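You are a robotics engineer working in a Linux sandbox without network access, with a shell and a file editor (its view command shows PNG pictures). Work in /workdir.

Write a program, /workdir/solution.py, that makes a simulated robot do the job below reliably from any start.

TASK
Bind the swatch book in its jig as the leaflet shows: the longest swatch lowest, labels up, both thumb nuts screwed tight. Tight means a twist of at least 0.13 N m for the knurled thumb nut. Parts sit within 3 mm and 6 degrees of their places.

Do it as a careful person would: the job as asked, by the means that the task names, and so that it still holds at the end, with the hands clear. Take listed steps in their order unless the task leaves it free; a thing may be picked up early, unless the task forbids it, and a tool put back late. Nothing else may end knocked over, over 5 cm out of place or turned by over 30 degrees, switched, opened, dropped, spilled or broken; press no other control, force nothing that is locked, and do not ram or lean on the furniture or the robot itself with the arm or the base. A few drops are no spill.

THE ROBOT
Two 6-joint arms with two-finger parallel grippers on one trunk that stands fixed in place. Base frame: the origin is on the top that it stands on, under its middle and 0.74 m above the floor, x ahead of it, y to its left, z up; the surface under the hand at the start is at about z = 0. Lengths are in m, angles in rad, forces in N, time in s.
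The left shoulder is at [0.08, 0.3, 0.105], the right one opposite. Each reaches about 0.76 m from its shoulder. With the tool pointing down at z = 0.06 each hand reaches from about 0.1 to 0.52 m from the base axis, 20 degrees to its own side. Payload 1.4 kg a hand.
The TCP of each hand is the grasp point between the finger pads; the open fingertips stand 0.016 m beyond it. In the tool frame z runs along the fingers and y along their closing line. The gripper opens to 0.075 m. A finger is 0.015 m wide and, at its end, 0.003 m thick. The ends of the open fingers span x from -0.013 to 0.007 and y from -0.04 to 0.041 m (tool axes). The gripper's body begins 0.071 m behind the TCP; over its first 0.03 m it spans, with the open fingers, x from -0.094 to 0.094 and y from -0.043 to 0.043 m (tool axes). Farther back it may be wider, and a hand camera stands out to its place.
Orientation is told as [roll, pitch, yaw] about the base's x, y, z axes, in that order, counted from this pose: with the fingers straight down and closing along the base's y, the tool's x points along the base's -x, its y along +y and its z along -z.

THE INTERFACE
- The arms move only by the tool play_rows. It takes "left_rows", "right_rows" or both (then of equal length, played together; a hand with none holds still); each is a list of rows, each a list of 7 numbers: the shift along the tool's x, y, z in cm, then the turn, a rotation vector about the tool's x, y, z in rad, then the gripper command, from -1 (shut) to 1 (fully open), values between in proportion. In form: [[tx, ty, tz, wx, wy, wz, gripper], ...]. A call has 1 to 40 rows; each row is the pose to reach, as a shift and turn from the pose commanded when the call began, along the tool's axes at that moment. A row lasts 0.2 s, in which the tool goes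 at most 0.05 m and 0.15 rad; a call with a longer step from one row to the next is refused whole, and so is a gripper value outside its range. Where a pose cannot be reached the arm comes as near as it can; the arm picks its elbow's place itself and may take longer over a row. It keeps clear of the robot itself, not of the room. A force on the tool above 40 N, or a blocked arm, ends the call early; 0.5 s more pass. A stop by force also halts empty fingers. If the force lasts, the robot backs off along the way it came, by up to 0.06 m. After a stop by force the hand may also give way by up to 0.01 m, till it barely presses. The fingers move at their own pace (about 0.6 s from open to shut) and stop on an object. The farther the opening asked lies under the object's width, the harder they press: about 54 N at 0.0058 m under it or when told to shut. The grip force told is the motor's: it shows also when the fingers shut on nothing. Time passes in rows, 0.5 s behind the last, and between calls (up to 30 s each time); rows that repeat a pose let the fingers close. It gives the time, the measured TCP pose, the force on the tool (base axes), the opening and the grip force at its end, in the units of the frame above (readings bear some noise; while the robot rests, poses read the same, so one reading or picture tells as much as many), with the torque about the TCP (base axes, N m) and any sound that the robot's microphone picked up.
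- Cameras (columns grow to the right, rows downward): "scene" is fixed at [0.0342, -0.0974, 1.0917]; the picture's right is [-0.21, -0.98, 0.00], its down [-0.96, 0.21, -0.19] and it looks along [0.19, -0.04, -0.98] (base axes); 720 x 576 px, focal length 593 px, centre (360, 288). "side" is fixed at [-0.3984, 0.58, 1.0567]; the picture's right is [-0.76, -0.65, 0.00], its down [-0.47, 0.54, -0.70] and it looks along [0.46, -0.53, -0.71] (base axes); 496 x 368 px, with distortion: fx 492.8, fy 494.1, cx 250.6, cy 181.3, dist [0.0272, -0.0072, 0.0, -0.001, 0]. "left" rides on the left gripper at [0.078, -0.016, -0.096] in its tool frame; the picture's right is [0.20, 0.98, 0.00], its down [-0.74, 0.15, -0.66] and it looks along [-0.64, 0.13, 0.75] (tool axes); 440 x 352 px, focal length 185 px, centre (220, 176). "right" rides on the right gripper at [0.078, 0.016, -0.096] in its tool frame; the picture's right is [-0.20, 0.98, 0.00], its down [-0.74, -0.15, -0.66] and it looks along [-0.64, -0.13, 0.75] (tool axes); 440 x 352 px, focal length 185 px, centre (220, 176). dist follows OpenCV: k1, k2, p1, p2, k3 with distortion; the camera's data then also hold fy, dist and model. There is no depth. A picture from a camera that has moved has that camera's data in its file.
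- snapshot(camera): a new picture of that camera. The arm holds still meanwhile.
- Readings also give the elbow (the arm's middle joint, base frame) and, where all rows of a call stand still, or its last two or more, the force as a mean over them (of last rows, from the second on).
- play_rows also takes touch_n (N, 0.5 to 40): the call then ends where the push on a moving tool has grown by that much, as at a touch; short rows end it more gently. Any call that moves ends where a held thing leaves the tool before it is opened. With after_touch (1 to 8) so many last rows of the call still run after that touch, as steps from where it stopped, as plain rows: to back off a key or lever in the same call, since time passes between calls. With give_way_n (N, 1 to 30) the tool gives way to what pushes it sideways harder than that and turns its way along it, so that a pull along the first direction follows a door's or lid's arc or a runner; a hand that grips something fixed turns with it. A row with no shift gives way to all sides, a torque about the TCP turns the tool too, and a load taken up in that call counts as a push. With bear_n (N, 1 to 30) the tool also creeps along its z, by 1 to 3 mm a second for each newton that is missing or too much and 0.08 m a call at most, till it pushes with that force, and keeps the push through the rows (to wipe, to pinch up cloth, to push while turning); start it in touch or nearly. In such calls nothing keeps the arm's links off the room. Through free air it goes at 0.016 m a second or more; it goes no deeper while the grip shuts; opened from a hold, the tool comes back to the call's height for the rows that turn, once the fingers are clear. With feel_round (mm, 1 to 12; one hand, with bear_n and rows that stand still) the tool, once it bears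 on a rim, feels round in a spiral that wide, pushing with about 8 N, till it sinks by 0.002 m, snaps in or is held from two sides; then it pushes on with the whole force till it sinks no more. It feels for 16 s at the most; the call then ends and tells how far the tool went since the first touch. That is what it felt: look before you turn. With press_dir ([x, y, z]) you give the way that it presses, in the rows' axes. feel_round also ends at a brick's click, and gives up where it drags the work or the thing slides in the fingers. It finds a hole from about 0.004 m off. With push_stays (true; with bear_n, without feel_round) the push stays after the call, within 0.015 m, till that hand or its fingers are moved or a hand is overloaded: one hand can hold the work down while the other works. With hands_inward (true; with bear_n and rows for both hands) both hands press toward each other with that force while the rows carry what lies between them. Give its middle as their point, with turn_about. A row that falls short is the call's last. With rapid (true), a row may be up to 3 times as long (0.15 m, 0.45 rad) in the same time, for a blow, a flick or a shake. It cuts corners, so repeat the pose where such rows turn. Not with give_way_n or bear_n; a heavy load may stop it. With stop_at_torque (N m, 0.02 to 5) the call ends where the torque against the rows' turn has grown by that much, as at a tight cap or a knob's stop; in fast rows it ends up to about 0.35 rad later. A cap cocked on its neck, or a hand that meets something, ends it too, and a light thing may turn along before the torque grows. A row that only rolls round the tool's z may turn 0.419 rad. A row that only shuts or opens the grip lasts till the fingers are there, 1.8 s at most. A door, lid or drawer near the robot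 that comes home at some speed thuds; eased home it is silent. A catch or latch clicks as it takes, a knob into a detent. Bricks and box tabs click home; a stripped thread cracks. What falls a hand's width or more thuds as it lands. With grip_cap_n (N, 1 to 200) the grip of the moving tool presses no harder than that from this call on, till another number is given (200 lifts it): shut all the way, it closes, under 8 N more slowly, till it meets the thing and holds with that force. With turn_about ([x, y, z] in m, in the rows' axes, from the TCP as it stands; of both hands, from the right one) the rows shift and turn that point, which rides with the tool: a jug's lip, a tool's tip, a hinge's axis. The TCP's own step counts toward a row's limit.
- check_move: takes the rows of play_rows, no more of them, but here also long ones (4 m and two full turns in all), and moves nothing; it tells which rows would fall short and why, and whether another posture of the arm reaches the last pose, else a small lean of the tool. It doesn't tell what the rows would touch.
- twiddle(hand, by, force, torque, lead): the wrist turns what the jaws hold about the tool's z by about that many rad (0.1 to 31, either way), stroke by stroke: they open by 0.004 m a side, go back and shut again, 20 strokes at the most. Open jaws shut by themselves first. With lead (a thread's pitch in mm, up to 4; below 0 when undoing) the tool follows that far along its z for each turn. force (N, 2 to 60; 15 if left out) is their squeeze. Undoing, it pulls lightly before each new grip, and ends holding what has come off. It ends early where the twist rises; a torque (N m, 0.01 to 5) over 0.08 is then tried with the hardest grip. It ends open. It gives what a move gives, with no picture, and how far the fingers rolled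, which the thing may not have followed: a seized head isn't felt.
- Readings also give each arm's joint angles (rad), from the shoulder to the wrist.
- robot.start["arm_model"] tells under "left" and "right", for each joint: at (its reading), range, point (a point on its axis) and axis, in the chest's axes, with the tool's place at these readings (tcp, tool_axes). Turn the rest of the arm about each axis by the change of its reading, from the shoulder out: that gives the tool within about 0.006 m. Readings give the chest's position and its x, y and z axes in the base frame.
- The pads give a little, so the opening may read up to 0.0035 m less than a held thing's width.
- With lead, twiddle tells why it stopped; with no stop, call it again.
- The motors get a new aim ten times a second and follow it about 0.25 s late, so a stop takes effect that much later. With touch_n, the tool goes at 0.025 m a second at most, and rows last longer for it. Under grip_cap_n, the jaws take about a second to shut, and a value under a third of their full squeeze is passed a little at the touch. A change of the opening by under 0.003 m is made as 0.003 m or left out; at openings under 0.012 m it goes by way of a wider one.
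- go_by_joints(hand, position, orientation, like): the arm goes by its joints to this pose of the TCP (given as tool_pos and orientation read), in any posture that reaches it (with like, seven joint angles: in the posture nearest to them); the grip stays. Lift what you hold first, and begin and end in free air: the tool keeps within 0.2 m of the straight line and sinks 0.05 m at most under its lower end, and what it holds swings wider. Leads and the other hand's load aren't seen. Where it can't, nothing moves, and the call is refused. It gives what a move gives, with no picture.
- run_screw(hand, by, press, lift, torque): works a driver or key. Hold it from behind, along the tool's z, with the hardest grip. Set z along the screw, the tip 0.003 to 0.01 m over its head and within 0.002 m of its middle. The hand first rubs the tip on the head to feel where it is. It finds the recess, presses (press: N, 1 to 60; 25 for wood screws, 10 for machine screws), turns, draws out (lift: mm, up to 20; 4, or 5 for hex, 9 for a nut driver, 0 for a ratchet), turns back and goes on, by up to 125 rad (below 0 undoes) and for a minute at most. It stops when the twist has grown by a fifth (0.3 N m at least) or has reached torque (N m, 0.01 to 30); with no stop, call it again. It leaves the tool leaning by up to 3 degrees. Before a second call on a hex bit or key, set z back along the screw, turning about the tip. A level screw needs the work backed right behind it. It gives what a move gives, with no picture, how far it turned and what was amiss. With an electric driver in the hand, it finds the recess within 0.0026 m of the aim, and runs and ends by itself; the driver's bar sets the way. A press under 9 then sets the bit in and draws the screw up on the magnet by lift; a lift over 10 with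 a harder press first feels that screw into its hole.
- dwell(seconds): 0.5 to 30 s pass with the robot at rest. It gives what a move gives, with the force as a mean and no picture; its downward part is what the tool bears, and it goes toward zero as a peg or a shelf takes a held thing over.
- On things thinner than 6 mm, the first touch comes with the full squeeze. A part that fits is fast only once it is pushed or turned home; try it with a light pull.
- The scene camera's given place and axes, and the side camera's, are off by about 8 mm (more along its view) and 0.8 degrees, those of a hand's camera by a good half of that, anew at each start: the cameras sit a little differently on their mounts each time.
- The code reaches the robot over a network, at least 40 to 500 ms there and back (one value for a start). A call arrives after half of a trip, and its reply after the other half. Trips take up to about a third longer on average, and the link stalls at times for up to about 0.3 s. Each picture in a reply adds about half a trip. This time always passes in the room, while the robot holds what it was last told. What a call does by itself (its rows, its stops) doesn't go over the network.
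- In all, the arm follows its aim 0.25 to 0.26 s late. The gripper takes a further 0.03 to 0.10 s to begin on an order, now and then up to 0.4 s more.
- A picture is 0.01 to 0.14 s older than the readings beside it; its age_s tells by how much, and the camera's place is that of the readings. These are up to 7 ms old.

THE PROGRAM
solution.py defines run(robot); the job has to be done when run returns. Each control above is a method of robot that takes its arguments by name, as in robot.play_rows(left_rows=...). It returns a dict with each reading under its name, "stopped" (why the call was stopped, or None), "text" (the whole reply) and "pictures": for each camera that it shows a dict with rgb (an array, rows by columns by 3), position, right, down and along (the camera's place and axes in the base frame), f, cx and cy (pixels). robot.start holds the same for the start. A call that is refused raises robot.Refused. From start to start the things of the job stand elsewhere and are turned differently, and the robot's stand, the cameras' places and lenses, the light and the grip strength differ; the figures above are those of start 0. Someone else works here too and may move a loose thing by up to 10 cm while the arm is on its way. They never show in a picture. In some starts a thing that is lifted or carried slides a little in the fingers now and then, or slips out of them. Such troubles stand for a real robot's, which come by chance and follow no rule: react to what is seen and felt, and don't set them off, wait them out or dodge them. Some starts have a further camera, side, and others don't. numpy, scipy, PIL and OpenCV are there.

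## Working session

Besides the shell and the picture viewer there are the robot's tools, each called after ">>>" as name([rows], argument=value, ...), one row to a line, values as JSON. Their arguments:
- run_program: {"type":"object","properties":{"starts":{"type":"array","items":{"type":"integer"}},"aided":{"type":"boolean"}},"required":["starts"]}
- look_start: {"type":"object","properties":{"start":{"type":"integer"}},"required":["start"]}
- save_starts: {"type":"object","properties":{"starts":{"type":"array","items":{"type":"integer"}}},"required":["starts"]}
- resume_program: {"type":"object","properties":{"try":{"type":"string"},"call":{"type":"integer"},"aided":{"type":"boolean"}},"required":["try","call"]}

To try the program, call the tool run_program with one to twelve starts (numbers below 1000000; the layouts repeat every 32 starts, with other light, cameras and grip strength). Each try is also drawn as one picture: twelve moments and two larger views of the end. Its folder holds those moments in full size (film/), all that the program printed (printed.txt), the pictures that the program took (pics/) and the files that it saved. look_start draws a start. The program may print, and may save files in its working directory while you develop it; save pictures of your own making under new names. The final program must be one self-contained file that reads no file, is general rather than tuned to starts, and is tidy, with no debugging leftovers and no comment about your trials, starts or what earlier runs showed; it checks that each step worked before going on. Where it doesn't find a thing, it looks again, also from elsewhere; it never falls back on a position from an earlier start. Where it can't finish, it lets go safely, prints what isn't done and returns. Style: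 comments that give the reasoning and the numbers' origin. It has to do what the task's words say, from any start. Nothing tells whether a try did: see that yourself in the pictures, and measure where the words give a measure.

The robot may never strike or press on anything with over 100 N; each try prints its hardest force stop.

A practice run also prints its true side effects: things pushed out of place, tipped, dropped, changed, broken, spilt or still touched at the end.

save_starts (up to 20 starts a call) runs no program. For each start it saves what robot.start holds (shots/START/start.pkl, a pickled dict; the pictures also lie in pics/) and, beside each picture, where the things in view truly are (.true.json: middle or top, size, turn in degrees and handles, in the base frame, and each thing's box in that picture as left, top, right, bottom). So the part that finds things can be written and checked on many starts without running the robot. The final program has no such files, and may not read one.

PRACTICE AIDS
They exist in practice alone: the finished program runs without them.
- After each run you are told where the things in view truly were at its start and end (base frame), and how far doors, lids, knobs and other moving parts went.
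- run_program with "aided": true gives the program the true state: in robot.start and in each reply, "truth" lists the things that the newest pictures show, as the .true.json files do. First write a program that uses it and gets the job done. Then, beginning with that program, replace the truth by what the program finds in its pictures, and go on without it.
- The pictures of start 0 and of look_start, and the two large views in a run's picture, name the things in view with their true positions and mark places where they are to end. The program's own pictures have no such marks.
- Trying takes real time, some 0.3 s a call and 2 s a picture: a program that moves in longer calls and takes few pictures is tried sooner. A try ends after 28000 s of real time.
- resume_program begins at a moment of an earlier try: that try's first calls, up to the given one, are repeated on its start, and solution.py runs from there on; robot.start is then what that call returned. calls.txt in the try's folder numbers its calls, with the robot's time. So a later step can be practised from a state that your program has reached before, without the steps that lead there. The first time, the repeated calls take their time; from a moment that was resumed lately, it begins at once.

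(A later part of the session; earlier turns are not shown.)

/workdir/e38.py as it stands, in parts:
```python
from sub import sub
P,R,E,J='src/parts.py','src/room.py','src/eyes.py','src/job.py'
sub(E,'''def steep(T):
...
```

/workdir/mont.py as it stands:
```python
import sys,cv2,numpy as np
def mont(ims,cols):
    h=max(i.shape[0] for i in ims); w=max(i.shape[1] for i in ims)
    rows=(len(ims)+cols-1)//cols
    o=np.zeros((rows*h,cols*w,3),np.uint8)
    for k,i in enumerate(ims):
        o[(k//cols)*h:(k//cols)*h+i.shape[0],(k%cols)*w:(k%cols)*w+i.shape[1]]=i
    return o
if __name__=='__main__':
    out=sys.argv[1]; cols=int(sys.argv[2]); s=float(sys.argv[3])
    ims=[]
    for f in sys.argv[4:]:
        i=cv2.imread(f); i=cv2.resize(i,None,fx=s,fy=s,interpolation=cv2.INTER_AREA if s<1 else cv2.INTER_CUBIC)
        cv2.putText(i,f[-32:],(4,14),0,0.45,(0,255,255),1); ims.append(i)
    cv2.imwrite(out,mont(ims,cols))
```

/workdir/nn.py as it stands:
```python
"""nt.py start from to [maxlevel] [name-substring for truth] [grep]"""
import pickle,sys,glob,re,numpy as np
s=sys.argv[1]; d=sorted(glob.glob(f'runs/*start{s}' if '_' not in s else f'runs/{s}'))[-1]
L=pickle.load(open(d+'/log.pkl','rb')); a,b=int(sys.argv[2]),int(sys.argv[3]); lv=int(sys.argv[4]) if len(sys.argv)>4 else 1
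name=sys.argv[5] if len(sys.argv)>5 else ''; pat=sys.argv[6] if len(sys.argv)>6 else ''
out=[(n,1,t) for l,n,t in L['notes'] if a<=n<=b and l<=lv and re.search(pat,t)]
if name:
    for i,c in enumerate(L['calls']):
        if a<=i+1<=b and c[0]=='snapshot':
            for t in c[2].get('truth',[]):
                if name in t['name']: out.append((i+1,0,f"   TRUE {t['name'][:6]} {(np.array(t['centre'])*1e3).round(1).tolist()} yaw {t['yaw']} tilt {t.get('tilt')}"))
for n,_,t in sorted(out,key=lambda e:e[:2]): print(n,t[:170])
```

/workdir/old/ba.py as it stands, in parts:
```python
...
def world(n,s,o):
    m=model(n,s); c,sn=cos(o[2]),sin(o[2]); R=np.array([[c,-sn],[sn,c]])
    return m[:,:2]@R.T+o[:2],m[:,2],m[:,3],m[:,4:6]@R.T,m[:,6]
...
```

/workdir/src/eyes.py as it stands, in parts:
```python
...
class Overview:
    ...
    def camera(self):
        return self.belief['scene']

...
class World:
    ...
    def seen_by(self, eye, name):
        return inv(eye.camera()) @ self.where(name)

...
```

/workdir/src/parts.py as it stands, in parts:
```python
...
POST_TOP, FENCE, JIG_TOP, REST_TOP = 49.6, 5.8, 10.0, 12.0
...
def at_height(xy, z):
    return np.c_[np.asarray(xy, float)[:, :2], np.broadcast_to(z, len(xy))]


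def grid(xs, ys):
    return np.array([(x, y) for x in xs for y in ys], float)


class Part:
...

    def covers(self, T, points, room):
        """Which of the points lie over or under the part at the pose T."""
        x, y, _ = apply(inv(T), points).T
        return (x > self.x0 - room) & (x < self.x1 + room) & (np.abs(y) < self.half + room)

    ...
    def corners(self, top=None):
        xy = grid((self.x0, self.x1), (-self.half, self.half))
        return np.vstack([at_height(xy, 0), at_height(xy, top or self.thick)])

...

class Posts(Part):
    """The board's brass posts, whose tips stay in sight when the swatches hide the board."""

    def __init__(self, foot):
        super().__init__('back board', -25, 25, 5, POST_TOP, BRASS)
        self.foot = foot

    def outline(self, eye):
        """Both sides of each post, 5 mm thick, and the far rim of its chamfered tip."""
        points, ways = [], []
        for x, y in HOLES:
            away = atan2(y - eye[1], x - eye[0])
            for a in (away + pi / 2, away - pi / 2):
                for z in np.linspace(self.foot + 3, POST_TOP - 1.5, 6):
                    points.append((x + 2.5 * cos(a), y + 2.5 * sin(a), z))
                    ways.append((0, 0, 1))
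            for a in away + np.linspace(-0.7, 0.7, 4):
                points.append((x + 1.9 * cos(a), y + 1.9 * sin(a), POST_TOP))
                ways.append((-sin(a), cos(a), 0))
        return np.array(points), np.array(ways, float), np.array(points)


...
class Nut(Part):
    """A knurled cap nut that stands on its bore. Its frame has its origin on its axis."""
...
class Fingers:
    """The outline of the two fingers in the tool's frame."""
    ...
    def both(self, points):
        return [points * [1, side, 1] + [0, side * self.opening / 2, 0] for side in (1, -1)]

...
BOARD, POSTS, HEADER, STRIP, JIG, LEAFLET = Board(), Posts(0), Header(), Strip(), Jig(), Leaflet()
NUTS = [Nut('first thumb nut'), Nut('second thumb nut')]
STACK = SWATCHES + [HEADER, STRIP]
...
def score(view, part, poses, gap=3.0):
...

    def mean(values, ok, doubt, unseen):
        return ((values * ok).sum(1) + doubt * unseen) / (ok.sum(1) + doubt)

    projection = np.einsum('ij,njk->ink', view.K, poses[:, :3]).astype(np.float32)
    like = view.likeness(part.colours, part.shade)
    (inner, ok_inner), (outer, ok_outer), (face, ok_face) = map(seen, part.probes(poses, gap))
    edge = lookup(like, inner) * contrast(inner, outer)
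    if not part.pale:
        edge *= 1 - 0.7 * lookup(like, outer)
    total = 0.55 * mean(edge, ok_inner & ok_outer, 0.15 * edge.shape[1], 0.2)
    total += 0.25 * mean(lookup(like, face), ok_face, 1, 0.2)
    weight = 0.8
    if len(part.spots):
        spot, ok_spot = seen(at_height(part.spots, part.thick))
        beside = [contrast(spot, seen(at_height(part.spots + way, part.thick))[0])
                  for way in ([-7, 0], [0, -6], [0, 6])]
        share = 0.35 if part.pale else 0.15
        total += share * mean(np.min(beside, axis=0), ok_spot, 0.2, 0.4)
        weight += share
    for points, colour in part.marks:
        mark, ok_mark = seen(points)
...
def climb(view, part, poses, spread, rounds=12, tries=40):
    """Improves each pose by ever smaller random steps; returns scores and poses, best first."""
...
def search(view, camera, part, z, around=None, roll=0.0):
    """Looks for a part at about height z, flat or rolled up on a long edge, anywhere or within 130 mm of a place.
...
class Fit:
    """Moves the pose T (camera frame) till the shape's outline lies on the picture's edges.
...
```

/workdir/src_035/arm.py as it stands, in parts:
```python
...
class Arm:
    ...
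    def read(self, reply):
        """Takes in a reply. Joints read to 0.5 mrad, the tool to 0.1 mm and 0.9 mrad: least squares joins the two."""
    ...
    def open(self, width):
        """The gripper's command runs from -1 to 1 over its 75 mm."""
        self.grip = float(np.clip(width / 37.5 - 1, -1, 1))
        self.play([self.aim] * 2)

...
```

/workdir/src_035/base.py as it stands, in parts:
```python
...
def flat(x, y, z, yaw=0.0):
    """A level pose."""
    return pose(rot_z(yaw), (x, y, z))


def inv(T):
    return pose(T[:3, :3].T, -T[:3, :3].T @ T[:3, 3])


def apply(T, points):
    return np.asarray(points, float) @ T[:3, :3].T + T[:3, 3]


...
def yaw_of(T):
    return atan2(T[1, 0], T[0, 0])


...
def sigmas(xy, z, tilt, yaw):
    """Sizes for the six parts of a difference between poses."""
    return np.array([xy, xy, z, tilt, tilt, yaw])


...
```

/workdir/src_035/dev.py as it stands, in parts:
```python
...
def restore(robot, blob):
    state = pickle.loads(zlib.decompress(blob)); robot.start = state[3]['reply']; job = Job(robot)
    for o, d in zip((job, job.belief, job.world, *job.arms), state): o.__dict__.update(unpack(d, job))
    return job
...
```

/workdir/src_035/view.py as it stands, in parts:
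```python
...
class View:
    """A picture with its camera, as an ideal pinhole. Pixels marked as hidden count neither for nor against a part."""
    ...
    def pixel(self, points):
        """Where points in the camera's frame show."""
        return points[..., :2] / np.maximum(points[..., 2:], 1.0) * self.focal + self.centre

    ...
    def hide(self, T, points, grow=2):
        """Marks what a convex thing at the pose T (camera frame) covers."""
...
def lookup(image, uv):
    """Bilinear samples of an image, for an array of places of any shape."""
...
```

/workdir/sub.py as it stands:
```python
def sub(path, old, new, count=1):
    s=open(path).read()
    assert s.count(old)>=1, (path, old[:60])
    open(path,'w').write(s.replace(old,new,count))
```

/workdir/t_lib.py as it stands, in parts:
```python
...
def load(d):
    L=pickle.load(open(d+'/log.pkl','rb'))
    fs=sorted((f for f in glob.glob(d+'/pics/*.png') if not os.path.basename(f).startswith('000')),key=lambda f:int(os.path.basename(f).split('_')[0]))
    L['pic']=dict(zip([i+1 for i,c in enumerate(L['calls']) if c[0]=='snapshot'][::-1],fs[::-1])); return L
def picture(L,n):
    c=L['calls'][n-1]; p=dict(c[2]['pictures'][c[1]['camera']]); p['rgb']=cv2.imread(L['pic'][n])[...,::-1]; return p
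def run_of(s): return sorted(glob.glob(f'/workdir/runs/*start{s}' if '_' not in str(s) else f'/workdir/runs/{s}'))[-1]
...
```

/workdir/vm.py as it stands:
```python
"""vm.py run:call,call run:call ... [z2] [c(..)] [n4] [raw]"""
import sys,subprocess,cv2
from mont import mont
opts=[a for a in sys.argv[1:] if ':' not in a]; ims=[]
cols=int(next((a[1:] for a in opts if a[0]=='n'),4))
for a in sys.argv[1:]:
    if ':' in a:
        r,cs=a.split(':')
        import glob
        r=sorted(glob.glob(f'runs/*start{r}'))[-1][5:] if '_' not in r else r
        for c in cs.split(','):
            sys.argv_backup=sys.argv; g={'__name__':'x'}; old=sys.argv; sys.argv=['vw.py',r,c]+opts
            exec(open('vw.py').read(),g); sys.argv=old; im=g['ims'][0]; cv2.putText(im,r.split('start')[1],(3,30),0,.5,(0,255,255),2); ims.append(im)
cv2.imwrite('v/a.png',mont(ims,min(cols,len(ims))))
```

```bash
cd /workdir; python nn.py 038_start1029 0 260 1 strip | grep -v -E "trim|jig|posts|ink|ends|held|enter" | head -120 | cut -c1-150
```

```text
3    TRUE bindin [408.0, -104.0, 13.0] yaw 77.0 tilt 90
3   find binding strip score 0.31 agree 0.18 0.17 off [-0.43 -0.26 -0.38 0.34 -0.35 0.07]
3   in place binding strip off [99.0 99.0 99.0 9900.0 9900.0 9900.0]
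7    TRUE bindin [408.0, -104.0, 13.0] yaw 77.0 tilt 90
7 scene scene binding strip 0.63 [405.8 -66.7 7.0] 1.39
7 PICK binding strip right cost 0.22 G 0.00 -0.00 flip False
13    TRUE bindin [408.0, -104.0, 13.0] yaw 77.0 tilt 90
13   find binding strip score 0.53 agree 0.32 0.33 off [-12.2 1.34 0.49 0.05 -2.9 -1.06]
13   find binding strip score 0.54 agree 0.33 0.40 off [-13.2 3.3 7.6 43.0 -2.8 -1.00]
13 TROUBLE the binding strip is not where it was
16    TRUE bindin [408.0, -104.0, 13.0] yaw 77.0 tilt 90
16   find binding strip score 0.32 agree 0.15 0.14 off [-0.45 -0.64 -0.62 -0.71 0.93 1.18]
16   in place binding strip off [99.0 99.0 99.0 9900.0 9900.0 9900.0]
22    TRUE bindin [408.0, -104.0, 13.0] yaw 77.0 tilt 90
22 scene scene binding strip 0.60 [429.4 -50.0 7.0] 2.9
23    TRUE bindin [408.0, -104.0, 13.0] yaw 77.0 tilt 90
23 PICK binding strip right cost 3.1 G 0.00 0.00 slant False tip False spot [320.0 120.0 -0.26]
29    TRUE bindin [408.0, -104.0, 13.0] yaw 77.0 tilt 90
29   find binding strip score 0.47 agree 0.28 0.24 off [-1.54 -0.27 -2.6 1.91 -1.30 -1.26]
29   find binding strip score 0.44 agree 0.29 0.35 off [-3.6 2.5 -12.8 83.0 -12.0 28.1]
29 TROUBLE the binding strip is not where it was
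32    TRUE bindin [408.0, -104.0, 13.0] yaw 77.0 tilt 90
32   find binding strip score 0.31 agree 0.18 0.14 off [-0.80 0.01 0.02 0.05 -1.33 -1.47]
32   in place binding strip off [99.0 99.0 99.0 9900.0 9900.0 9900.0]
38    TRUE bindin [408.0, -104.0, 13.0] yaw 77.0 tilt 90
38 scene scene binding strip 0.56 [502.6 476.4 7.0] 1.59
38 scene scene binding strip 0.56 [502.6 476.4 7.0] 1.59
44    TRUE bindin [408.0, -104.0, 13.0] yaw 77.0 tilt 90
44 scene left arm binding strip 0.64 [381.7 -62.7 19.5] 2.4
48    TRUE bindin [408.0, -104.0, 13.0] yaw 77.0 tilt 90
48 PICK binding strip left cost 31.1 G 4.1 20.0 slant False tip False spot [340.0 160.0 -2.4]
54    TRUE bindin [408.0, -104.0, 13.0] yaw 77.0 tilt 90
54   find binding strip score 0.63 agree 0.29 0.35 off [7.3 0.80 16.4 -14.1 -11.5 -11.6]
54   find binding strip score 0.58 agree 0.29 0.43 off [-61.5 1.10 0.75 20.2 -2.6 16.1]
54 TROUBLE the binding strip is not where it was
63    TRUE bindin [408.0, -104.0, 13.0] yaw 77.0 tilt 90
63   find binding strip score 0.31 agree 0.16 0.14 off [-0.65 0.20 0.01 -0.59 -0.57 0.37]
63   in place binding strip off [99.0 99.0 99.0 9900.0 9900.0 9900.0]
67    TRUE bindin [408.0, -104.0, 13.0] yaw 77.0 tilt 90
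67 scene scene binding strip 0.56 [502.4 476.5 7.0] 1.59
67 scene scene binding strip 0.56 [502.4 476.5 7.0] 1.59
73    TRUE bindin [408.0, -104.0, 13.0] yaw 77.0 tilt 90
73 scene left arm binding strip 0.59 [467.6 -34.4 7.0] 0.44
77    TRUE bindin [408.0, -104.0, 13.0] yaw 77.0 tilt 90
77 PICK binding strip left cost 24.4 G 4.1 20.0 slant False tip False spot [320.0 120.0 0.00]
83    TRUE bindin [408.0, -104.0, 13.0] yaw 77.0 tilt 90
83   find binding strip score 0.58 agree 0.20 0.49 off [89.7 9.6 4.6 3.8 19.1 -29.3]
83   find binding strip score 0.64 agree 0.19 0.57 off [81.5 12.2 -4.6 10.1 39.0 60.7]
83 TROUBLE the binding strip is not where it was
92    TRUE bindin [408.0, -104.0, 13.0] yaw 77.0 tilt 90
92   find binding strip score 0.32 agree 0.17 0.17 off [-0.29 -0.18 -1.83 0.06 2.6 -0.77]
92   in place binding strip off [99.0 99.0 99.0 9900.0 9900.0 9900.0]
96    TRUE bindin [408.0, -104.0, 13.0] yaw 77.0 tilt 90
96 scene scene binding strip 0.56 [502.6 476.4 7.0] 1.59
96 scene scene binding strip 0.56 [502.6 476.4 7.0] 1.59
102    TRUE bindin [408.0, -104.0, 13.0] yaw 77.0 tilt 90
102 scene left arm binding strip 0.65 [438.8 -74.2 7.0] 0.49
106    TRUE bindin [408.0, -104.0, 13.0] yaw 77.0 tilt 90
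106 PICK binding strip right cost 4.2 G 2.1 10.0 slant False tip False spot [300.0 120.0 -0.52]
112    TRUE bindin [408.0, -104.0, 13.0] yaw 77.0 tilt 90
112   find binding strip score 0.63 agree 0.25 0.43 off [39.4 -41.7 -15.4 30.2 9.0 -10.0]
112   find binding strip score 0.68 agree 0.32 0.45 off [49.6 -12.4 -8.5 -49.1 57.7 -34.9]
112   moved 38.5
114    TRUE bindin [402.0, -101.0, 6.0] yaw 178.0 tilt 180
114   find binding strip score 0.32 agree 0.20 0.20 off [0.50 0.20 -0.08 0.74 -3.4 -0.53]
114   find binding strip score 0.67 agree 0.25 0.36 off [-2.3 -6.6 13.3 -3.7 -25.7 -28.8]
114   moved 227.3
116    TRUE bindin [402.0, -101.0, 6.0] yaw 178.0 tilt 180
116   find binding strip score 0.62 agree 0.09 0.35 off [-5.9 -16.2 -2.4 -1.06 -3.2 12.6]
116   find binding strip score 0.52 agree 0.11 0.50 off [1.55 0.07 0.32 49.7 -25.8 -41.7]
116   moved 746.1
118    TRUE bindin [402.0, -101.0, 6.0] yaw 178.0 tilt 180
118   find binding strip score 0.68 agree 0.20 0.28 off [-6.1 16.2 -0.37 -1.71 1.47 -12.1]
118   find binding strip score 0.51 agree 0.29 0.28 off [-2.4 -0.57 -1.78 -28.9 0.41 1.60]
118 TROUBLE the binding strip is not where it was
124    TRUE bindin [402.0, -101.0, 6.0] yaw 178.0 tilt 180
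124   find binding strip score 0.32 agree 0.17 0.18 off [-2.0 0.35 -0.98 0.02 1.22 1.83]
124   in place binding strip off [99.0 99.0 99.0 9900.0 9900.0 9900.0]
128    TRUE bindin [402.0, -101.0, 6.0] yaw 178.0 tilt 180
128 scene scene binding strip 0.61 [393.3 -96.4 7.0] 1.55
129    TRUE bindin [402.0, -101.0, 6.0] yaw 178.0 tilt 180
129 PICK binding strip right cost 5.3 G 0.00 0.00 slant False tip False spot [320.0 120.0 -0.26]
135    TRUE bindin [402.0, -101.0, 6.0] yaw 178.0 tilt 180
135   find binding strip score 0.81 agree 0.81 0.81 off [-0.79 1.84 -6.9 -1.09 -0.03 -2.7]
135   find binding strip score 0.82 agree 0.81 0.81 off [-1.27 1.90 -8.0 -0.99 1.73 -2.6]
137    TRUE bindin [402.0, -101.0, 6.0] yaw 178.0 tilt 180
137   find binding strip score 0.78 agree 0.72 0.72 off [-1.42 0.94 -1.01 4.1 3.4 -0.22]
137   find binding strip score 0.78 agree 0.73 0.79 off [-2.3 1.05 -3.1 -0.94 13.1 1.40]
139    TRUE bindin [402.0, -101.0, 6.0] yaw 178.0 tilt 180
139   find binding strip score 0.79 agree 0.75 0.75 off [-1.22 0.33 -2.8 0.73 3.0 0.75]
139   find binding strip score 0.79 agree 0.76 0.75 off [-1.72 0.40 -3.8 -1.99 5.5 1.33]
141   down, short 6.8
142   shut 0.00 42.4
143 TROUBLE the fingers missed the binding strip
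149    TRUE bindin [395.0, -102.0, 6.0] yaw 179.0 tilt 180
149 PICK binding strip right cost 2.6 G -0.00 10.0 slant False tip False spot [300.0 120.0 0.00]
155    TRUE bindin [395.0, -102.0, 6.0] yaw 179.0 tilt 180
155   find binding strip score 0.80 agree 0.34 0.66 off [1.34 -7.0 -0.45 -6.6 0.17 0.12]
155   find binding strip score 0.80 agree 0.44 0.76 off [1.63 -5.9 -1.91 -10.3 -3.6 -2.0]
155   moved 160.5
157    TRUE bindin [395.0, -102.0, 6.0] yaw 179.0 tilt 180
157   find binding strip score 0.81 agree 0.74 0.64 off [0.06 0.09 -0.10 -1.79 -2.8 -4.0]
157   find binding strip score 0.82 agree 0.76 0.53 off [-0.07 0.39 -0.21 -5.5 -4.8 -6.0]
159    TRUE bindin [395.0, -102.0, 6.0] yaw 179.0 tilt 180
159   find binding strip score 0.83 agree 0.76 0.74 off [0.16 -0.66 1.35 2.3 3.9 2.7]
159   find binding strip score 0.83 agree 0.72 0.72 off [0.20 -1.04 1.71 2.4 4.9 3.5]
161    TRUE bindin [395.0, -102.0, 6.0] yaw 179.0 tilt 180
161   find binding strip score 0.82 agree 0.81 0.81 off [-0.52 -0.51 0.68 0.02 0.63 -0.63]
161   find binding strip score 0.82 agree 0.81 0.78 off [-0.50 -0.59 0.77 -0.16 1.19 -0.11]
163    TRUE bindin [395.0, -102.0, 6.0] yaw 179.0 tilt 180
163   find binding strip score 0.83 agree 0.73 0.73 off [0.52 0.38 0.48 1.88 1.00 0.87]
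163   find binding strip score 0.83 agree 0.73 0.57 off [0.56 0.19 0.67 2.1 1.63 1.43]
165   down, short 1.17
166   shut 67.7 21.5
167    TRUE bindin [395.0, -101.0, 6.0] yaw 179.0 tilt 180
167   find binding strip score 0.83 agree 0.67 0.64 off [-0.23 -0.96 0.76 0.05 -0.64 -0.56]
171    TRUE bindin [308.0, 123.0, 77.0] yaw -89.0 tilt 177
171   find binding strip score 0.67 agree 0.84 0.84 off [-0.05 -0.11 0.13 0.09 0.04 -0.06]
175   laid [298.0 116.2 1.22] depth 4.7
177 PICK binding strip left cost 0.16 G 0.00 -0.00 flip False
```

```bash
cd /workdir && python vm.py 038_start1029:44,73,102,13,112,54 z1.2 n3
```

```text
(no output)
```

View /workdir/v/a.png

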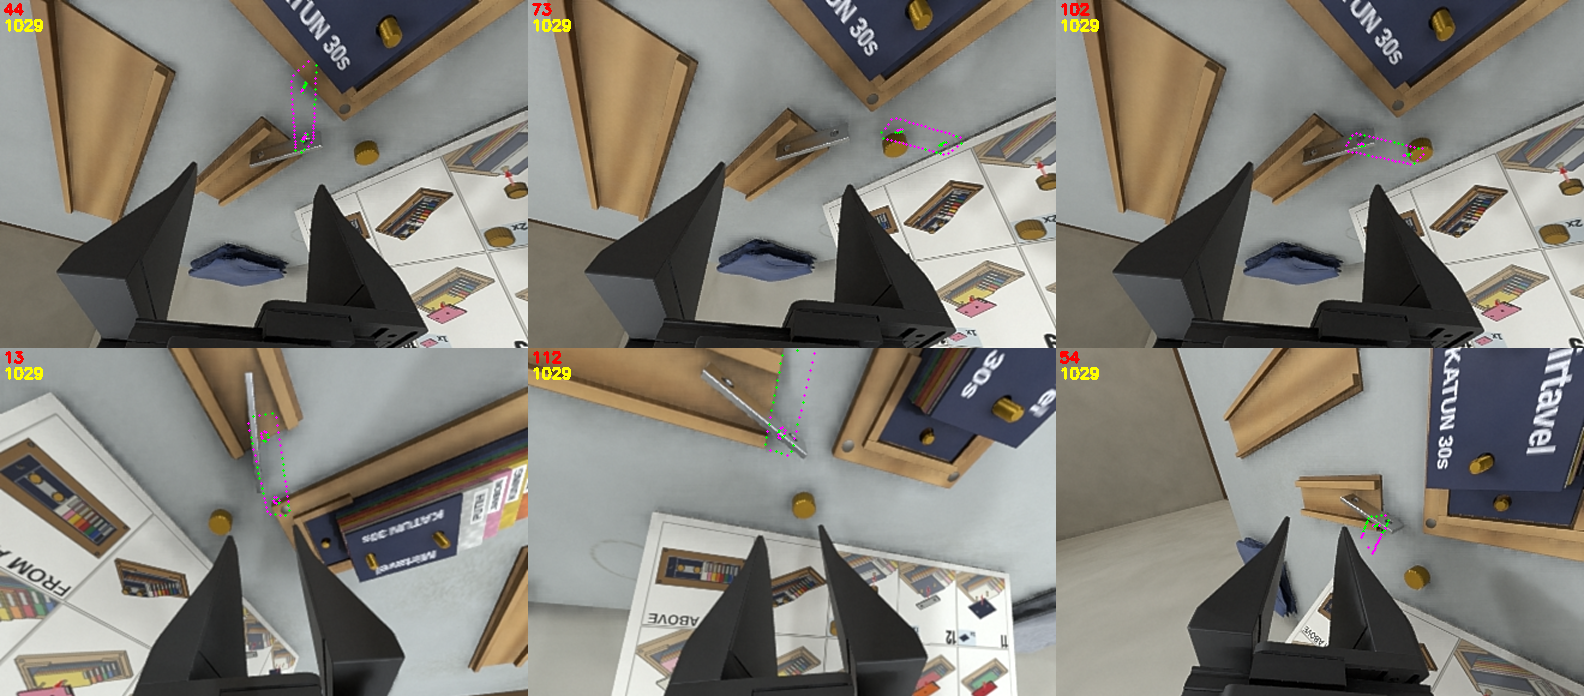

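```bash
cd /workdir && cat > t_edge.py <<'EOF'
from t_lib import *
import zlib,time
class StripOnEdge(Part):
    two_ended = False
    def __init__(self, strip, colours, shade):
        super().__init__(strip.name, strip.x0, strip.x1, strip.thick, 2 * strip.half, colours, shade)
        self.upright, self.bores, self.spots = strip, [], np.zeros((0, 2))
        self.face = grid(np.linspace(-30, 30, 8), (0,))
    def probes(self, poses, gap):
        return [at_height(xy, self.thick) for xy in (self.rim[:, :2] - self.half * self.rim[:, 2:], self.rim[:, :2] + gap * self.rim[:, 2:], self.face)]
    def outline(self, eye):
        points = at_height(self.rim, self.thick)
        return points, super().outline(eye)[1], points
d=run_of('038_start1029'); L=load(d)
class R: start=None; Refused=Exception
def job_at(key):
    r=R(); return restore(r,L['states'][key][1])
print([(k,v[0]) for k,v in L['states'].items()])
job=job_at([k for k in L['states'] if str(k)[0]=='t'][2])
true=flat(408,-104,4,radians(77))
for n in (7,22,44,73,102,13,112,54,29,83,128,135,149):
    c=L['calls'][n-1]; cam=c[1]['camera']
    if cam=='scene': eye=job.overview
    else:
        eye=job.arms[cam=='right']; eye.read(c[2])
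    v=View(picture(L,n),eye.greys)
    if cam!='scene':
        T=inv(job.belief[eye.mount])
        for hull in Fingers(eye.opening).both(Fingers.HULL): v.hide(T,hull)
        v.hidden[int(v.pixel(apply(T,[7,0,-58]))[1]):]=1
    v.hide(job.world.seen_by(eye,LEAFLET.name),LEAFLET.corners())
    for colours,shade in (([(0.2,0.01,0)],0.2),([(0.25,0.01,0)],0.15)):
        E=StripOnEdge(STRIP,colours,shade); t=time.time()
        f=search(v,eye.camera(),E,2,np.array([400,-110.]))
        out=[]
        for s,T in f:
            if all(np.linalg.norm(T[:2,3]-U[:2,3])>15 for _,U in out): out.append((s,T))
        print(n,cam,shade,' | '.join(f'{s:.2f} {T[0,3]:.0f},{T[1,3]:.0f},{np.degrees(yaw_of(T))%180:.0f} a{Fit(v,E,inv(eye.camera())@T,inv(eye.camera())@T,np.diag(sigmas(4,4,.05,.05)**2),(2,1.5,1.5)).agree:.2f}' for s,T in out[:4]), 'tint',lookup(v.tints,v.pixel(apply(inv(eye.camera())@out[0][1],at_height(E.face,18)))).mean(0) if out else '')
EOF
python t_edge.py
```

```text
[(10, 571), ('t13', 584), ('t29', 600), ('t54', 625), ('t83', 654), ('t118', 689), ('t143', 714)]
7 scene 0.2 0.53 302,-139,96 a0.50 | 0.52 413,20,91 a0.50 | 0.52 413,-1,91 a0.26 | 0.51 304,-159,95 a0.50 tint [-0.01  0.02  0.01]
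7 scene 0.15 0.54 304,-10,89 a0.52 | 0.46 324,-26,4 a0.52 | 0.46 268,-105,5 a0.39 | 0.41 414,23,92 a0.50 tint [0.09 0.04 0.02]
22 scene 0.2 0.53 413,20,91 a0.50 | 0.53 302,-140,96 a0.50 | 0.52 340,-50,180 a0.50 | 0.52 358,-195,92 a0.50 tint [0.01 0.03 0.01]
22 scene 0.15 0.54 304,-10,90 a0.52 | 0.47 261,-106,5 a0.50 | 0.42 414,23,91 a0.50 | 0.40 414,7,90 a0.38 tint [0.11 0.03 0.02]Traceback (most recent call last):
  File "/workdir/t_edge.py", line 25, in <module>
    eye=job.arms[cam=='right']; eye.read(c[2])
                                ~~~~~~~~^^^^^^
  File "<string>", line 883, in read
KeyError: 'left_joint angles'
```

```bash
cd /workdir && sed -i 's/eye.read(c\[2\])/eye.read(next(k[2] for k in L["calls"][:n][::-1] if cam+"_joint angles" in k[2]))/' t_edge.py && python t_edge.py
```

```text
[(10, 571), ('t13', 584), ('t29', 600), ('t54', 625), ('t83', 654), ('t118', 689), ('t143', 714)]
7 scene 0.2 0.53 302,-139,96 a0.50 | 0.52 413,20,91 a0.50 | 0.52 413,-1,91 a0.26 | 0.51 304,-159,95 a0.50 tint [-0.01  0.02  0.01]
7 scene 0.15 0.54 304,-10,89 a0.52 | 0.46 324,-26,4 a0.52 | 0.46 268,-105,5 a0.39 | 0.41 414,23,92 a0.50 tint [0.09 0.04 0.02]
22 scene 0.2 0.53 413,20,91 a0.50 | 0.53 302,-140,96 a0.50 | 0.52 340,-50,180 a0.50 | 0.52 358,-195,92 a0.50 tint [0.01 0.03 0.01]
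22 scene 0.15 0.54 304,-10,90 a0.52 | 0.47 261,-106,5 a0.50 | 0.42 414,23,91 a0.50 | 0.40 414,7,90 a0.38 tint [0.11 0.03 0.02]
44 left 0.2 0.60 268,-97,8 a0.33 | 0.57 315,-22,179 a0.48 | 0.56 338,-23,178 a0.27 | 0.51 274,-73,55 a0.00 tint [-0.25  0.05  0.06]
44 left 0.15 0.56 315,-23,2 a0.35 | 0.51 330,-17,162 a0.31 | 0.47 332,-1,125 a0.35 | 0.47 350,6,64 a0.00 tint [-0.24  0.04 -0.03]
73 left 0.2 0.63 268,-98,7 a0.67 | 0.57 325,-3,135 a0.00 | 0.55 317,-30,9 a0.00 | 0.53 308,-130,96 a0.17 tint [-0.15  0.05  0.06]
73 left 0.15 0.57 326,-2,134 a0.00 | 0.54 318,-32,14 a0.00 | 0.54 347,6,93 a0.00 | 0.52 318,-15,162 a0.00 tint [-0.52 -0.04 -0.21]
102 left 0.2 0.58 268,-99,6 a0.18 | 0.55 329,-4,131 a0.00 | 0.54 315,-28,5 a0.00 | 0.53 345,6,90 a0.00 tint [-0.15  0.05  0.07]
102 left 0.15 0.54 320,-15,157 a0.00 | 0.52 329,-30,10 a0.42 | 0.51 334,6,111 a0.00 | 0.50 349,4,76 a0.00 tint [-0.42 -0.   -0.12]
13 right 0.2 0.72 389,-129,67 a0.72 | 0.64 400,-103,68 a0.88 | 0.57 367,-136,87 a0.79 | 0.53 364,-68,2 a0.41 tint [-0.    0.08  0.1 ]
13 right 0.15 0.65 386,-137,67 a0.72 | 0.57 393,-121,69 a0.70 | 0.55 385,-153,78 a0.25 | 0.52 400,-103,69 a0.23 tint [-0.03  0.11  0.14]
112 right 0.2 0.79 400,-100,68 a0.73 | 0.71 393,-118,68 a0.53 | 0.61 326,-7,19 a0.42 | 0.59 409,-78,68 a0.26 tint [ 0.14  0.01 -0.01]
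112 right 0.15 0.69 402,-96,68 a0.57 | 0.69 394,-117,68 a0.36 | 0.61 326,-3,10 a0.39 | 0.58 382,-143,66 a0.65 tint [ 0.13  0.01 -0.01]
54 left 0.2 0.72 399,-104,67 a0.62 | 0.63 328,-48,3 a0.44 | 0.61 356,-48,0 a0.57 | 0.60 309,-49,5 a0.49 tint [0.04 0.03 0.02]
54 left 0.15 0.57 295,-36,178 a0.37 | 0.56 399,-104,67 a0.65 | 0.55 326,-31,175 a0.29 | 0.51 331,-49,179 a0.12 tint [ 0.2  -0.   -0.07]
29 right 0.2 0.78 400,-104,68 a0.59 | 0.61 409,-83,68 a0.19 | 0.55 394,-119,68 a0.56 | 0.55 364,-115,88 a0.18 tint [0.06 0.02 0.01]
29 right 0.15 0.54 332,-6,148 a0.00 | 0.54 352,7,102 a0.00 | 0.53 403,-98,68 a0.79 | 0.50 326,-26,4 a0.00 tint [-0.19 -0.02 -0.13]
83 left 0.2 0.81 400,-103,67 a1.00 | 0.73 395,-118,69 a0.81 | 0.69 408,-87,70 a0.75 | 0.64 395,-138,83 a0.48 tint [ 0.29  0.02 -0.02]
83 left 0.15 0.79 401,-102,67 a1.00 | 0.71 395,-117,68 a0.81 | 0.65 408,-87,70 a0.75 | 0.64 396,-135,83 a0.43 tint [ 0.33  0.02 -0.02]
128 scene 0.2 0.54 302,-139,96 a0.50 | 0.53 413,20,91 a0.50 | 0.53 341,-50,180 a0.50 | 0.53 413,-3,90 a0.50 tint [-0.    0.02  0.  ]
128 scene 0.15 0.55 304,-10,90 a0.52 | 0.47 262,-106,5 a0.50 | 0.43 414,23,91 a0.50 | 0.41 414,7,90 a0.38 tint [0.11 0.04 0.02]
135 right 0.2 0.63 367,-140,88 a0.22 | 0.62 316,-151,98 a0.34 | 0.61 367,-160,91 a0.36 | 0.56 378,-71,79 a0.45 tint [-0.    0.01  0.01]
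135 right 0.15 0.50 365,-140,90 a0.03 | 0.50 352,-3,145 a0.00 | 0.49 365,-156,90 a0.16 | 0.48 318,-152,97 a0.19 tint [ 0.05 -0.   -0.  ]
149 scene 0.2 0.55 351,-127,90 a0.50 | 0.54 302,-140,96 a0.50 | 0.53 351,-150,90 a0.50 | 0.53 305,-171,95 a0.38 tint [-0.    0.02  0.  ]
149 scene 0.15 0.48 261,-106,5 a0.51 | 0.44 414,23,91 a0.50 | 0.42 414,-13,89 a0.50 | 0.42 414,6,90 a0.26 tint [ 0.06  0.01 -0.01]
```

```bash
cd /workdir && python - <<'EOF'
s=open('t_edge.py').read()
s=s.replace("for n in (7,22,44,73,102,13,112,54,29,83,128,135,149)","for n in (7,44,73,102,13,112,54,29,83,135)").replace("(([(0.2,0.01,0)],0.2),([(0.25,0.01,0)],0.15))","(([(0.2,0.01,0)],0.2),([(0.15,0.02,0.02)],0.3))")
s=s.replace("    v.hide(job.world.seen_by(eye,LEAFLET","    v.hide(job.world.seen_by(eye,'book'),BOARD.corners(POST_TOP),1)\n    v.hide(job.world.seen_by(eye,LEAFLET")
s=s.replace("        print(n,cam","        st=np.array([inv(eye.camera())@flat(400+dx,-103+dy,z,radians(68+a)) for dx in (-6,-3,0,3,6) for dy in (0,) for z in (2,) for a in (-5,0,5)]); sc,ps=climb(v,E,st,sigmas(3,0,0,.05)); U=eye.camera()@ps[0]; print('    true',round(sc[0],2),U[:3,3],lookup(v.tints,v.pixel(apply(ps[0],at_height(E.face,18)))).mean(0))\n        print(n,cam")
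open('t_edge.py','w').write(s)
EOF
python t_edge.py
```

```text
[(10, 571), ('t13', 584), ('t29', 600), ('t54', 625), ('t83', 654), ('t118', 689), ('t143', 714)]
    true 0.49 [402.17 -98.56   2.  ] [-0.09  0.04  0.02]
7 scene 0.2 0.53 302,-139,96 a0.50 | 0.51 304,-159,95 a0.50 | 0.51 358,-196,91 a0.50 | 0.51 343,-51,0 a0.50 tint [-0.01  0.02  0.01]
    true 0.63 [402.02 -99.     2.  ] [-0.08  0.04  0.02]
7 scene 0.3 0.63 402,-99,67 a0.61 | 0.62 360,-131,90 a0.50 | 0.61 359,-183,90 a0.50 | 0.61 359,-166,90 a0.50 tint [-0.08  0.04  0.02]
    true 0.45 [ 401.56 -101.84    2.  ] [-0.16  0.04  0.02]
44 left 0.2 0.60 268,-97,8 a0.40 | 0.51 274,-74,53 a0.00 | 0.49 368,-213,177 a0.47 | 0.47 309,-129,95 a0.20 tint [-0.25  0.05  0.06]
    true 0.75 [ 401.64 -101.76    2.  ] [-0.16  0.04  0.02]
44 left 0.3 0.75 402,-102,68 a0.85 | 0.70 268,-98,7 a0.68 | 0.65 306,-126,95 a0.36 | 0.64 308,-148,96 a0.68 tint [-0.16  0.04  0.02]
    true 0.5 [ 400.11 -102.76    2.  ] [-0.14  0.03  0.03]
73 left 0.2 0.63 268,-98,7 a0.33 | 0.55 287,-96,7 a0.07 | 0.53 281,-74,53 a0.00 | 0.53 308,-130,96 a0.17 tint [-0.15  0.05  0.06]
    true 0.77 [ 400.12 -102.86    2.  ] [-0.15  0.03  0.03]
73 left 0.3 0.77 400,-103,68 a0.91 | 0.69 267,-99,6 a0.71 | 0.67 309,-176,95 a0.45 | 0.67 306,-145,95 a0.67 tint [-0.15  0.03  0.03]
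    true 0.45 [ 402.63 -104.      2.  ] [-0.19  0.03  0.03]
102 left 0.2 0.58 268,-99,6 a0.40 | 0.51 287,-96,9 a0.11 | 0.51 277,-75,54 a0.00 | 0.48 370,-219,0 a0.43 tint [-0.15  0.05  0.07]
    true 0.75 [ 402.75 -104.07    2.  ] [-0.19  0.03  0.03]
102 left 0.3 0.75 403,-104,68 a0.85 | 0.68 269,-100,7 a0.64 | 0.63 305,-133,95 a0.38 | 0.62 308,-163,95 a0.74 tint [-0.19  0.03  0.03]
    true 0.64 [ 399.84 -103.12    2.  ] [ 0.02  0.   -0.02]
13 right 0.2 0.72 389,-129,67 a0.72 | 0.64 400,-103,68 a0.88 | 0.57 367,-136,87 a0.79 | 0.53 364,-68,2 a0.41 tint [-0.    0.08  0.1 ]
    true 0.71 [ 399.75 -103.11    2.  ] [ 0.02  0.01 -0.02]
13 right 0.3 0.73 389,-129,67 a0.72 | 0.71 400,-103,68 a0.80 | 0.64 364,-66,4 a0.50 | 0.63 291,-65,180 a0.14 tint [-0.01  0.09  0.1 ]
    true 0.8 [ 399.3  -102.65    2.  ] [ 0.16  0.01 -0.01]
112 right 0.2 0.79 400,-100,68 a0.73 | 0.71 393,-118,68 a0.53 | 0.61 408,-81,68 a0.18 | 0.57 412,-23,88 a0.25 tint [ 0.14  0.01 -0.01]
    true 0.8 [ 399.31 -102.62    2.  ] [ 0.16  0.01 -0.01]
112 right 0.3 0.80 399,-103,68 a0.53 | 0.72 393,-118,68 a0.73 | 0.68 372,-61,1 a0.34 | 0.66 370,-96,178 a0.60 tint [ 0.17  0.02 -0.01]
    true 0.72 [ 399.39 -104.32    2.  ] [0.04 0.03 0.01]
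54 left 0.2 0.72 399,-104,67 a0.68 | 0.61 272,-95,4 a0.52 | 0.59 311,-131,95 a0.39 | 0.57 315,-177,97 a0.50 tint [0.04 0.03 0.02]
    true 0.82 [ 399.09 -105.16    2.  ] [0.04 0.03 0.01]
54 left 0.3 0.82 399,-105,68 a0.68 | 0.71 308,-128,95 a0.68 | 0.69 312,-181,95 a0.77 | 0.67 309,-145,95 a0.55 tint [0.04 0.03 0.01]
    true 0.78 [ 400.31 -103.92    2.  ] [0.06 0.02 0.01]
29 right 0.2 0.78 400,-104,68 a0.59 | 0.61 409,-83,68 a0.19 | 0.55 394,-119,68 a0.56 | 0.55 364,-118,89 a0.25 tint [0.06 0.02 0.01]
    true 0.86 [ 400.26 -104.18    2.  ] [0.05 0.02 0.01]
29 right 0.3 0.86 400,-104,68 a0.59 | 0.72 407,-87,68 a0.33 | 0.60 366,-188,90 a0.29 | 0.59 374,-51,0 a0.53 tint [0.05 0.02 0.01]
    true 0.81 [ 400.42 -102.91    2.  ] [ 0.3   0.02 -0.02]
83 left 0.2 0.81 400,-103,67 a1.00 | 0.73 395,-118,69 a0.81 | 0.69 408,-87,70 a0.75 | 0.64 395,-138,83 a0.48 tint [ 0.29  0.02 -0.02]
    true 0.82 [ 400.39 -102.49    2.  ] [ 0.24  0.02 -0.01]
83 left 0.3 0.82 400,-102,67 a1.00 | 0.75 398,-118,74 a1.00 | 0.75 409,-87,69 a0.85 | 0.70 414,-70,73 a0.55 tint [ 0.26  0.02 -0.01]
    true 0.23 [ 393.63 -102.19    2.  ] [-0.27  0.01 -0.01]
135 right 0.2 0.63 367,-140,88 a0.22 | 0.62 316,-151,98 a0.34 | 0.61 367,-160,91 a0.36 | 0.56 378,-71,79 a0.45 tint [-0.    0.01  0.01]
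    true 0.43 [397.11 -97.02   2.  ] [-0.3   0.   -0.01]
135 right 0.3 0.70 315,-152,98 a0.42 | 0.70 368,-141,90 a0.21 | 0.64 282,-70,179 a0.15 | 0.64 423,-156,90 a0.39 tint [-0.1  -0.01 -0.  ]
```

```bash
cd /workdir && cat > e39.py <<'EOF'
from sub import sub
P,R,E,J='src/parts.py','src/room.py','src/eyes.py','src/job.py'
sub(P,'''class Posts(Part):
''','''class StripOnEdge(Part):
    """The strip as it stands on a long edge. Its faces mirror what is round it, and only its bright top stands out."""

    two_ended, freedom = False, np.array([1, 1, 1, 0.001, 0.001, 1])

    def __init__(self, strip):
        super().__init__(strip.name, strip.x0, strip.x1, strip.thick, 2 * strip.half, [(0.15, 0.02, 0.02)], 0.3)
        self.upright, self.bores, self.spots = strip, [], np.zeros((0, 2))
        self.face = grid(np.linspace(self.x0 + 2, self.x1 - 2, 14), (0,))

    def steep(self, T):
        return True

    def normal(self, T):
        return T[:3, 1]

    def probes(self, poses, gap):
        top, aside = at_height(self.face, self.thick), [0, self.half + gap, 0]
        return [np.vstack([top, top]), np.vstack([top + aside, top - aside]), top]

    def outline(self, eye):
        top = at_height(self.rim, self.thick)
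        return top, super().outline(eye)[1], top


class Posts(Part):
''')
sub(P,'''    def covers(self, T, points, room):
''','''    def normal(self, T):
        return T[:3, 2]

    def covers(self, T, points, room):
''')
sub(P,'''    if not part.pale:
        edge *= 1 - 0.7 * lookup(like, outer)
''','''    if not part.pale:
        edge *= 1 - 0.7 * lookup(like, outer)
    if part is STRIP_ON_EDGE:
        # Any border has a contrast on one side, but only a line has it on both.
        edge = np.minimum(edge, np.roll(edge, len(part.face), axis=1))
''')
sub(P,"NUTS = [Nut('first thumb nut')","STRIP_ON_EDGE = StripOnEdge(STRIP)\nNUTS = [Nut('first thumb nut')")
EOF
python e39.py && python - <<'EOF'
s=open('t_edge.py').read()
a=s.index('class StripOnEdge'); b=s.index("d=run_of")
s=s[:a]+s[b:]
s=s.replace("(([(0.2,0.01,0)],0.2),([(0.15,0.02,0.02)],0.3))","(([(0.15,0.02,0.02)],0.3),([(0.1,0.02,0.02)],0.4))").replace("E=StripOnEdge(STRIP,colours,shade)","E=STRIP_ON_EDGE; E.colours,E.shade=colours,shade")
open('t_edge.py','w').write(s)
EOF
python t_edge.py | cut -c1-130
```

```text
[(10, 571), ('t13', 584), ('t29', 600), ('t54', 625), ('t83', 654), ('t118', 689), ('t143', 714)]
    true 0.62 [401.63 -99.67   2.  ] [-0.09  0.05  0.03]
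7 scene 0.3 0.62 403,-95,69 a0.57 | 0.56 360,-164,90 a0.50 | 0.54 301,-145,95 a0.50 | 0.53 303,-165,95 a0.38 tint [-0.07  0.04  0.
    true 0.66 [401.58 -99.73   2.  ] [-0.09  0.05  0.03]
7 scene 0.4 0.66 402,-100,69 a0.60 | 0.59 407,-73,80 a0.53 | 0.56 301,-145,95 a0.50 | 0.55 303,-165,95 a0.50 tint [-0.09  0.05  0.
    true 0.76 [ 401.95 -101.03    2.  ] [-0.16  0.04  0.03]
44 left 0.3 0.76 402,-101,68 a0.83 | 0.67 270,-100,6 a0.67 | 0.63 409,-83,69 a0.42 | 0.61 305,-126,95 a0.45 tint [-0.17  0.04  0.0
    true 0.83 [ 401.96 -101.02    2.  ] [-0.16  0.04  0.03]
44 left 0.4 0.83 402,-101,68 a0.83 | 0.70 306,-133,95 a0.39 | 0.69 309,-172,95 a0.65 | 0.65 411,-78,69 a0.37 tint [-0.17  0.04  0.
    true 0.78 [ 400.73 -101.54    2.  ] [-0.13  0.03  0.03]
73 left 0.3 0.78 401,-102,68 a0.91 | 0.68 268,-100,6 a0.48 | 0.65 305,-131,95 a0.19 | 0.64 308,-173,95 a0.22 tint [-0.14  0.03  0.
    true 0.84 [ 400.76 -101.53    2.  ] [-0.14  0.03  0.03]
73 left 0.4 0.84 401,-102,68 a0.91 | 0.74 305,-133,95 a0.36 | 0.73 306,-152,95 a0.52 | 0.72 309,-186,95 a0.74 tint [-0.14  0.03  0
    true 0.76 [ 402.57 -104.02    2.  ] [-0.17  0.03  0.03]
102 left 0.3 0.76 403,-104,68 a0.85 | 0.63 273,-101,5 a0.20 | 0.61 411,-83,68 a0.51 | 0.61 305,-133,95 a0.18 tint [-0.18  0.03  0.
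    true 0.83 [ 402.71 -104.04    2.  ] [-0.17  0.03  0.03]
102 left 0.4 0.83 403,-104,68 a0.85 | 0.73 273,-102,6 a0.20 | 0.72 306,-143,95 a0.09 | 0.70 310,-187,95 a0.55 tint [-0.17  0.03  0
    true 0.67 [ 400.04 -102.65    2.  ] [-0.03  0.   -0.02]
13 right 0.3 0.75 389,-130,68 a0.78 | 0.68 395,-117,71 a0.34 | 0.63 369,-64,1 a0.09 | 0.61 345,-65,179 a0.22 tint [-0.02  0.1   0.
    true 0.7 [ 400.05 -102.67    2.  ] [-0.04  0.   -0.02]
13 right 0.4 0.75 389,-131,68 a0.82 | 0.72 364,-63,0 a0.18 | 0.72 291,-62,178 a0.42 | 0.71 335,-64,180 a0.38 tint [-0.02  0.1   0.
    true 0.84 [ 399.43 -102.05    2.  ] [ 0.17  0.02 -0.01]
112 right 0.3 0.80 401,-98,68 a0.36 | 0.76 394,-116,68 a0.21 | 0.65 373,-61,180 a0.26 | 0.63 370,-94,179 a0.66 tint [ 0.16  0.02 -
    true 0.84 [ 399.43 -102.05    2.  ] [ 0.17  0.02 -0.01]
112 right 0.4 0.83 399,-102,68 a0.21 | 0.76 394,-116,68 a0.72 | 0.73 372,-60,1 a0.30 | 0.69 369,-96,179 a0.71 tint [ 0.17  0.02 -0
    true 0.83 [ 399.68 -103.82    2.  ] [0.01 0.03 0.01]
54 left 0.3 0.81 398,-108,68 a0.62 | 0.68 307,-128,95 a0.16 | 0.66 409,-81,69 a0.36 | 0.66 310,-156,95 a0.57 tint [0.02 0.04 0.03]
    true 0.85 [ 399.68 -103.82    2.  ] [0.01 0.03 0.01]
54 left 0.4 0.82 399,-106,68 a0.68 | 0.75 308,-133,95 a0.12 | 0.73 310,-157,95 a0.30 | 0.72 313,-195,95 a0.71 tint [0.03 0.04 0.02
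    true 0.86 [ 400.42 -103.94    2.  ] [0.02 0.03 0.01]
29 right 0.3 0.86 400,-104,68 a0.60 | 0.74 408,-86,69 a0.33 | 0.55 409,-69,79 a0.23 | 0.54 374,-50,177 a0.50 tint [0.02 0.03 0.01]
    true 0.87 [ 400.39 -104.01    2.  ] [0.02 0.03 0.01]
29 right 0.4 0.87 401,-104,68 a0.58 | 0.75 408,-86,69 a0.33 | 0.67 372,-48,179 a0.78 | 0.65 354,-48,179 a0.24 tint [0.01 0.02 0.01
    true 0.83 [ 399.73 -103.97    2.  ] [ 0.26  0.02 -0.01]
83 left 0.3 0.83 400,-104,67 a1.00 | 0.79 391,-124,67 a0.81 | 0.77 407,-88,67 a0.76 | 0.69 416,-66,68 a0.77 tint [ 0.26  0.02 -0.0
    true 0.84 [ 400.99 -101.52    2.  ] [ 0.3   0.02 -0.02]
83 left 0.4 0.84 401,-102,66 a1.00 | 0.80 392,-122,67 a0.81 | 0.78 408,-84,68 a0.56 | 0.67 426,14,91 a0.80 tint [ 0.26  0.02 -0.02
    true 0.39 [ 394.07 -104.63    2.  ] [-0.28  0.01 -0.01]
135 right 0.3 0.69 314,-154,97 a0.39 | 0.68 259,-69,177 a0.72 | 0.63 352,-70,0 a0.08 | 0.63 333,-70,180 a0.22 tint [-0.15 -0.   -0
    true 0.48 [ 393.11 -104.36    2.  ] [-0.28  0.01 -0.01]
135 right 0.4 0.76 314,-154,95 a0.39 | 0.74 278,-67,0 a0.50 | 0.72 338,-69,180 a0.27 | 0.71 299,-67,0 a0.77 tint [-0.35  0.04  0.0
```

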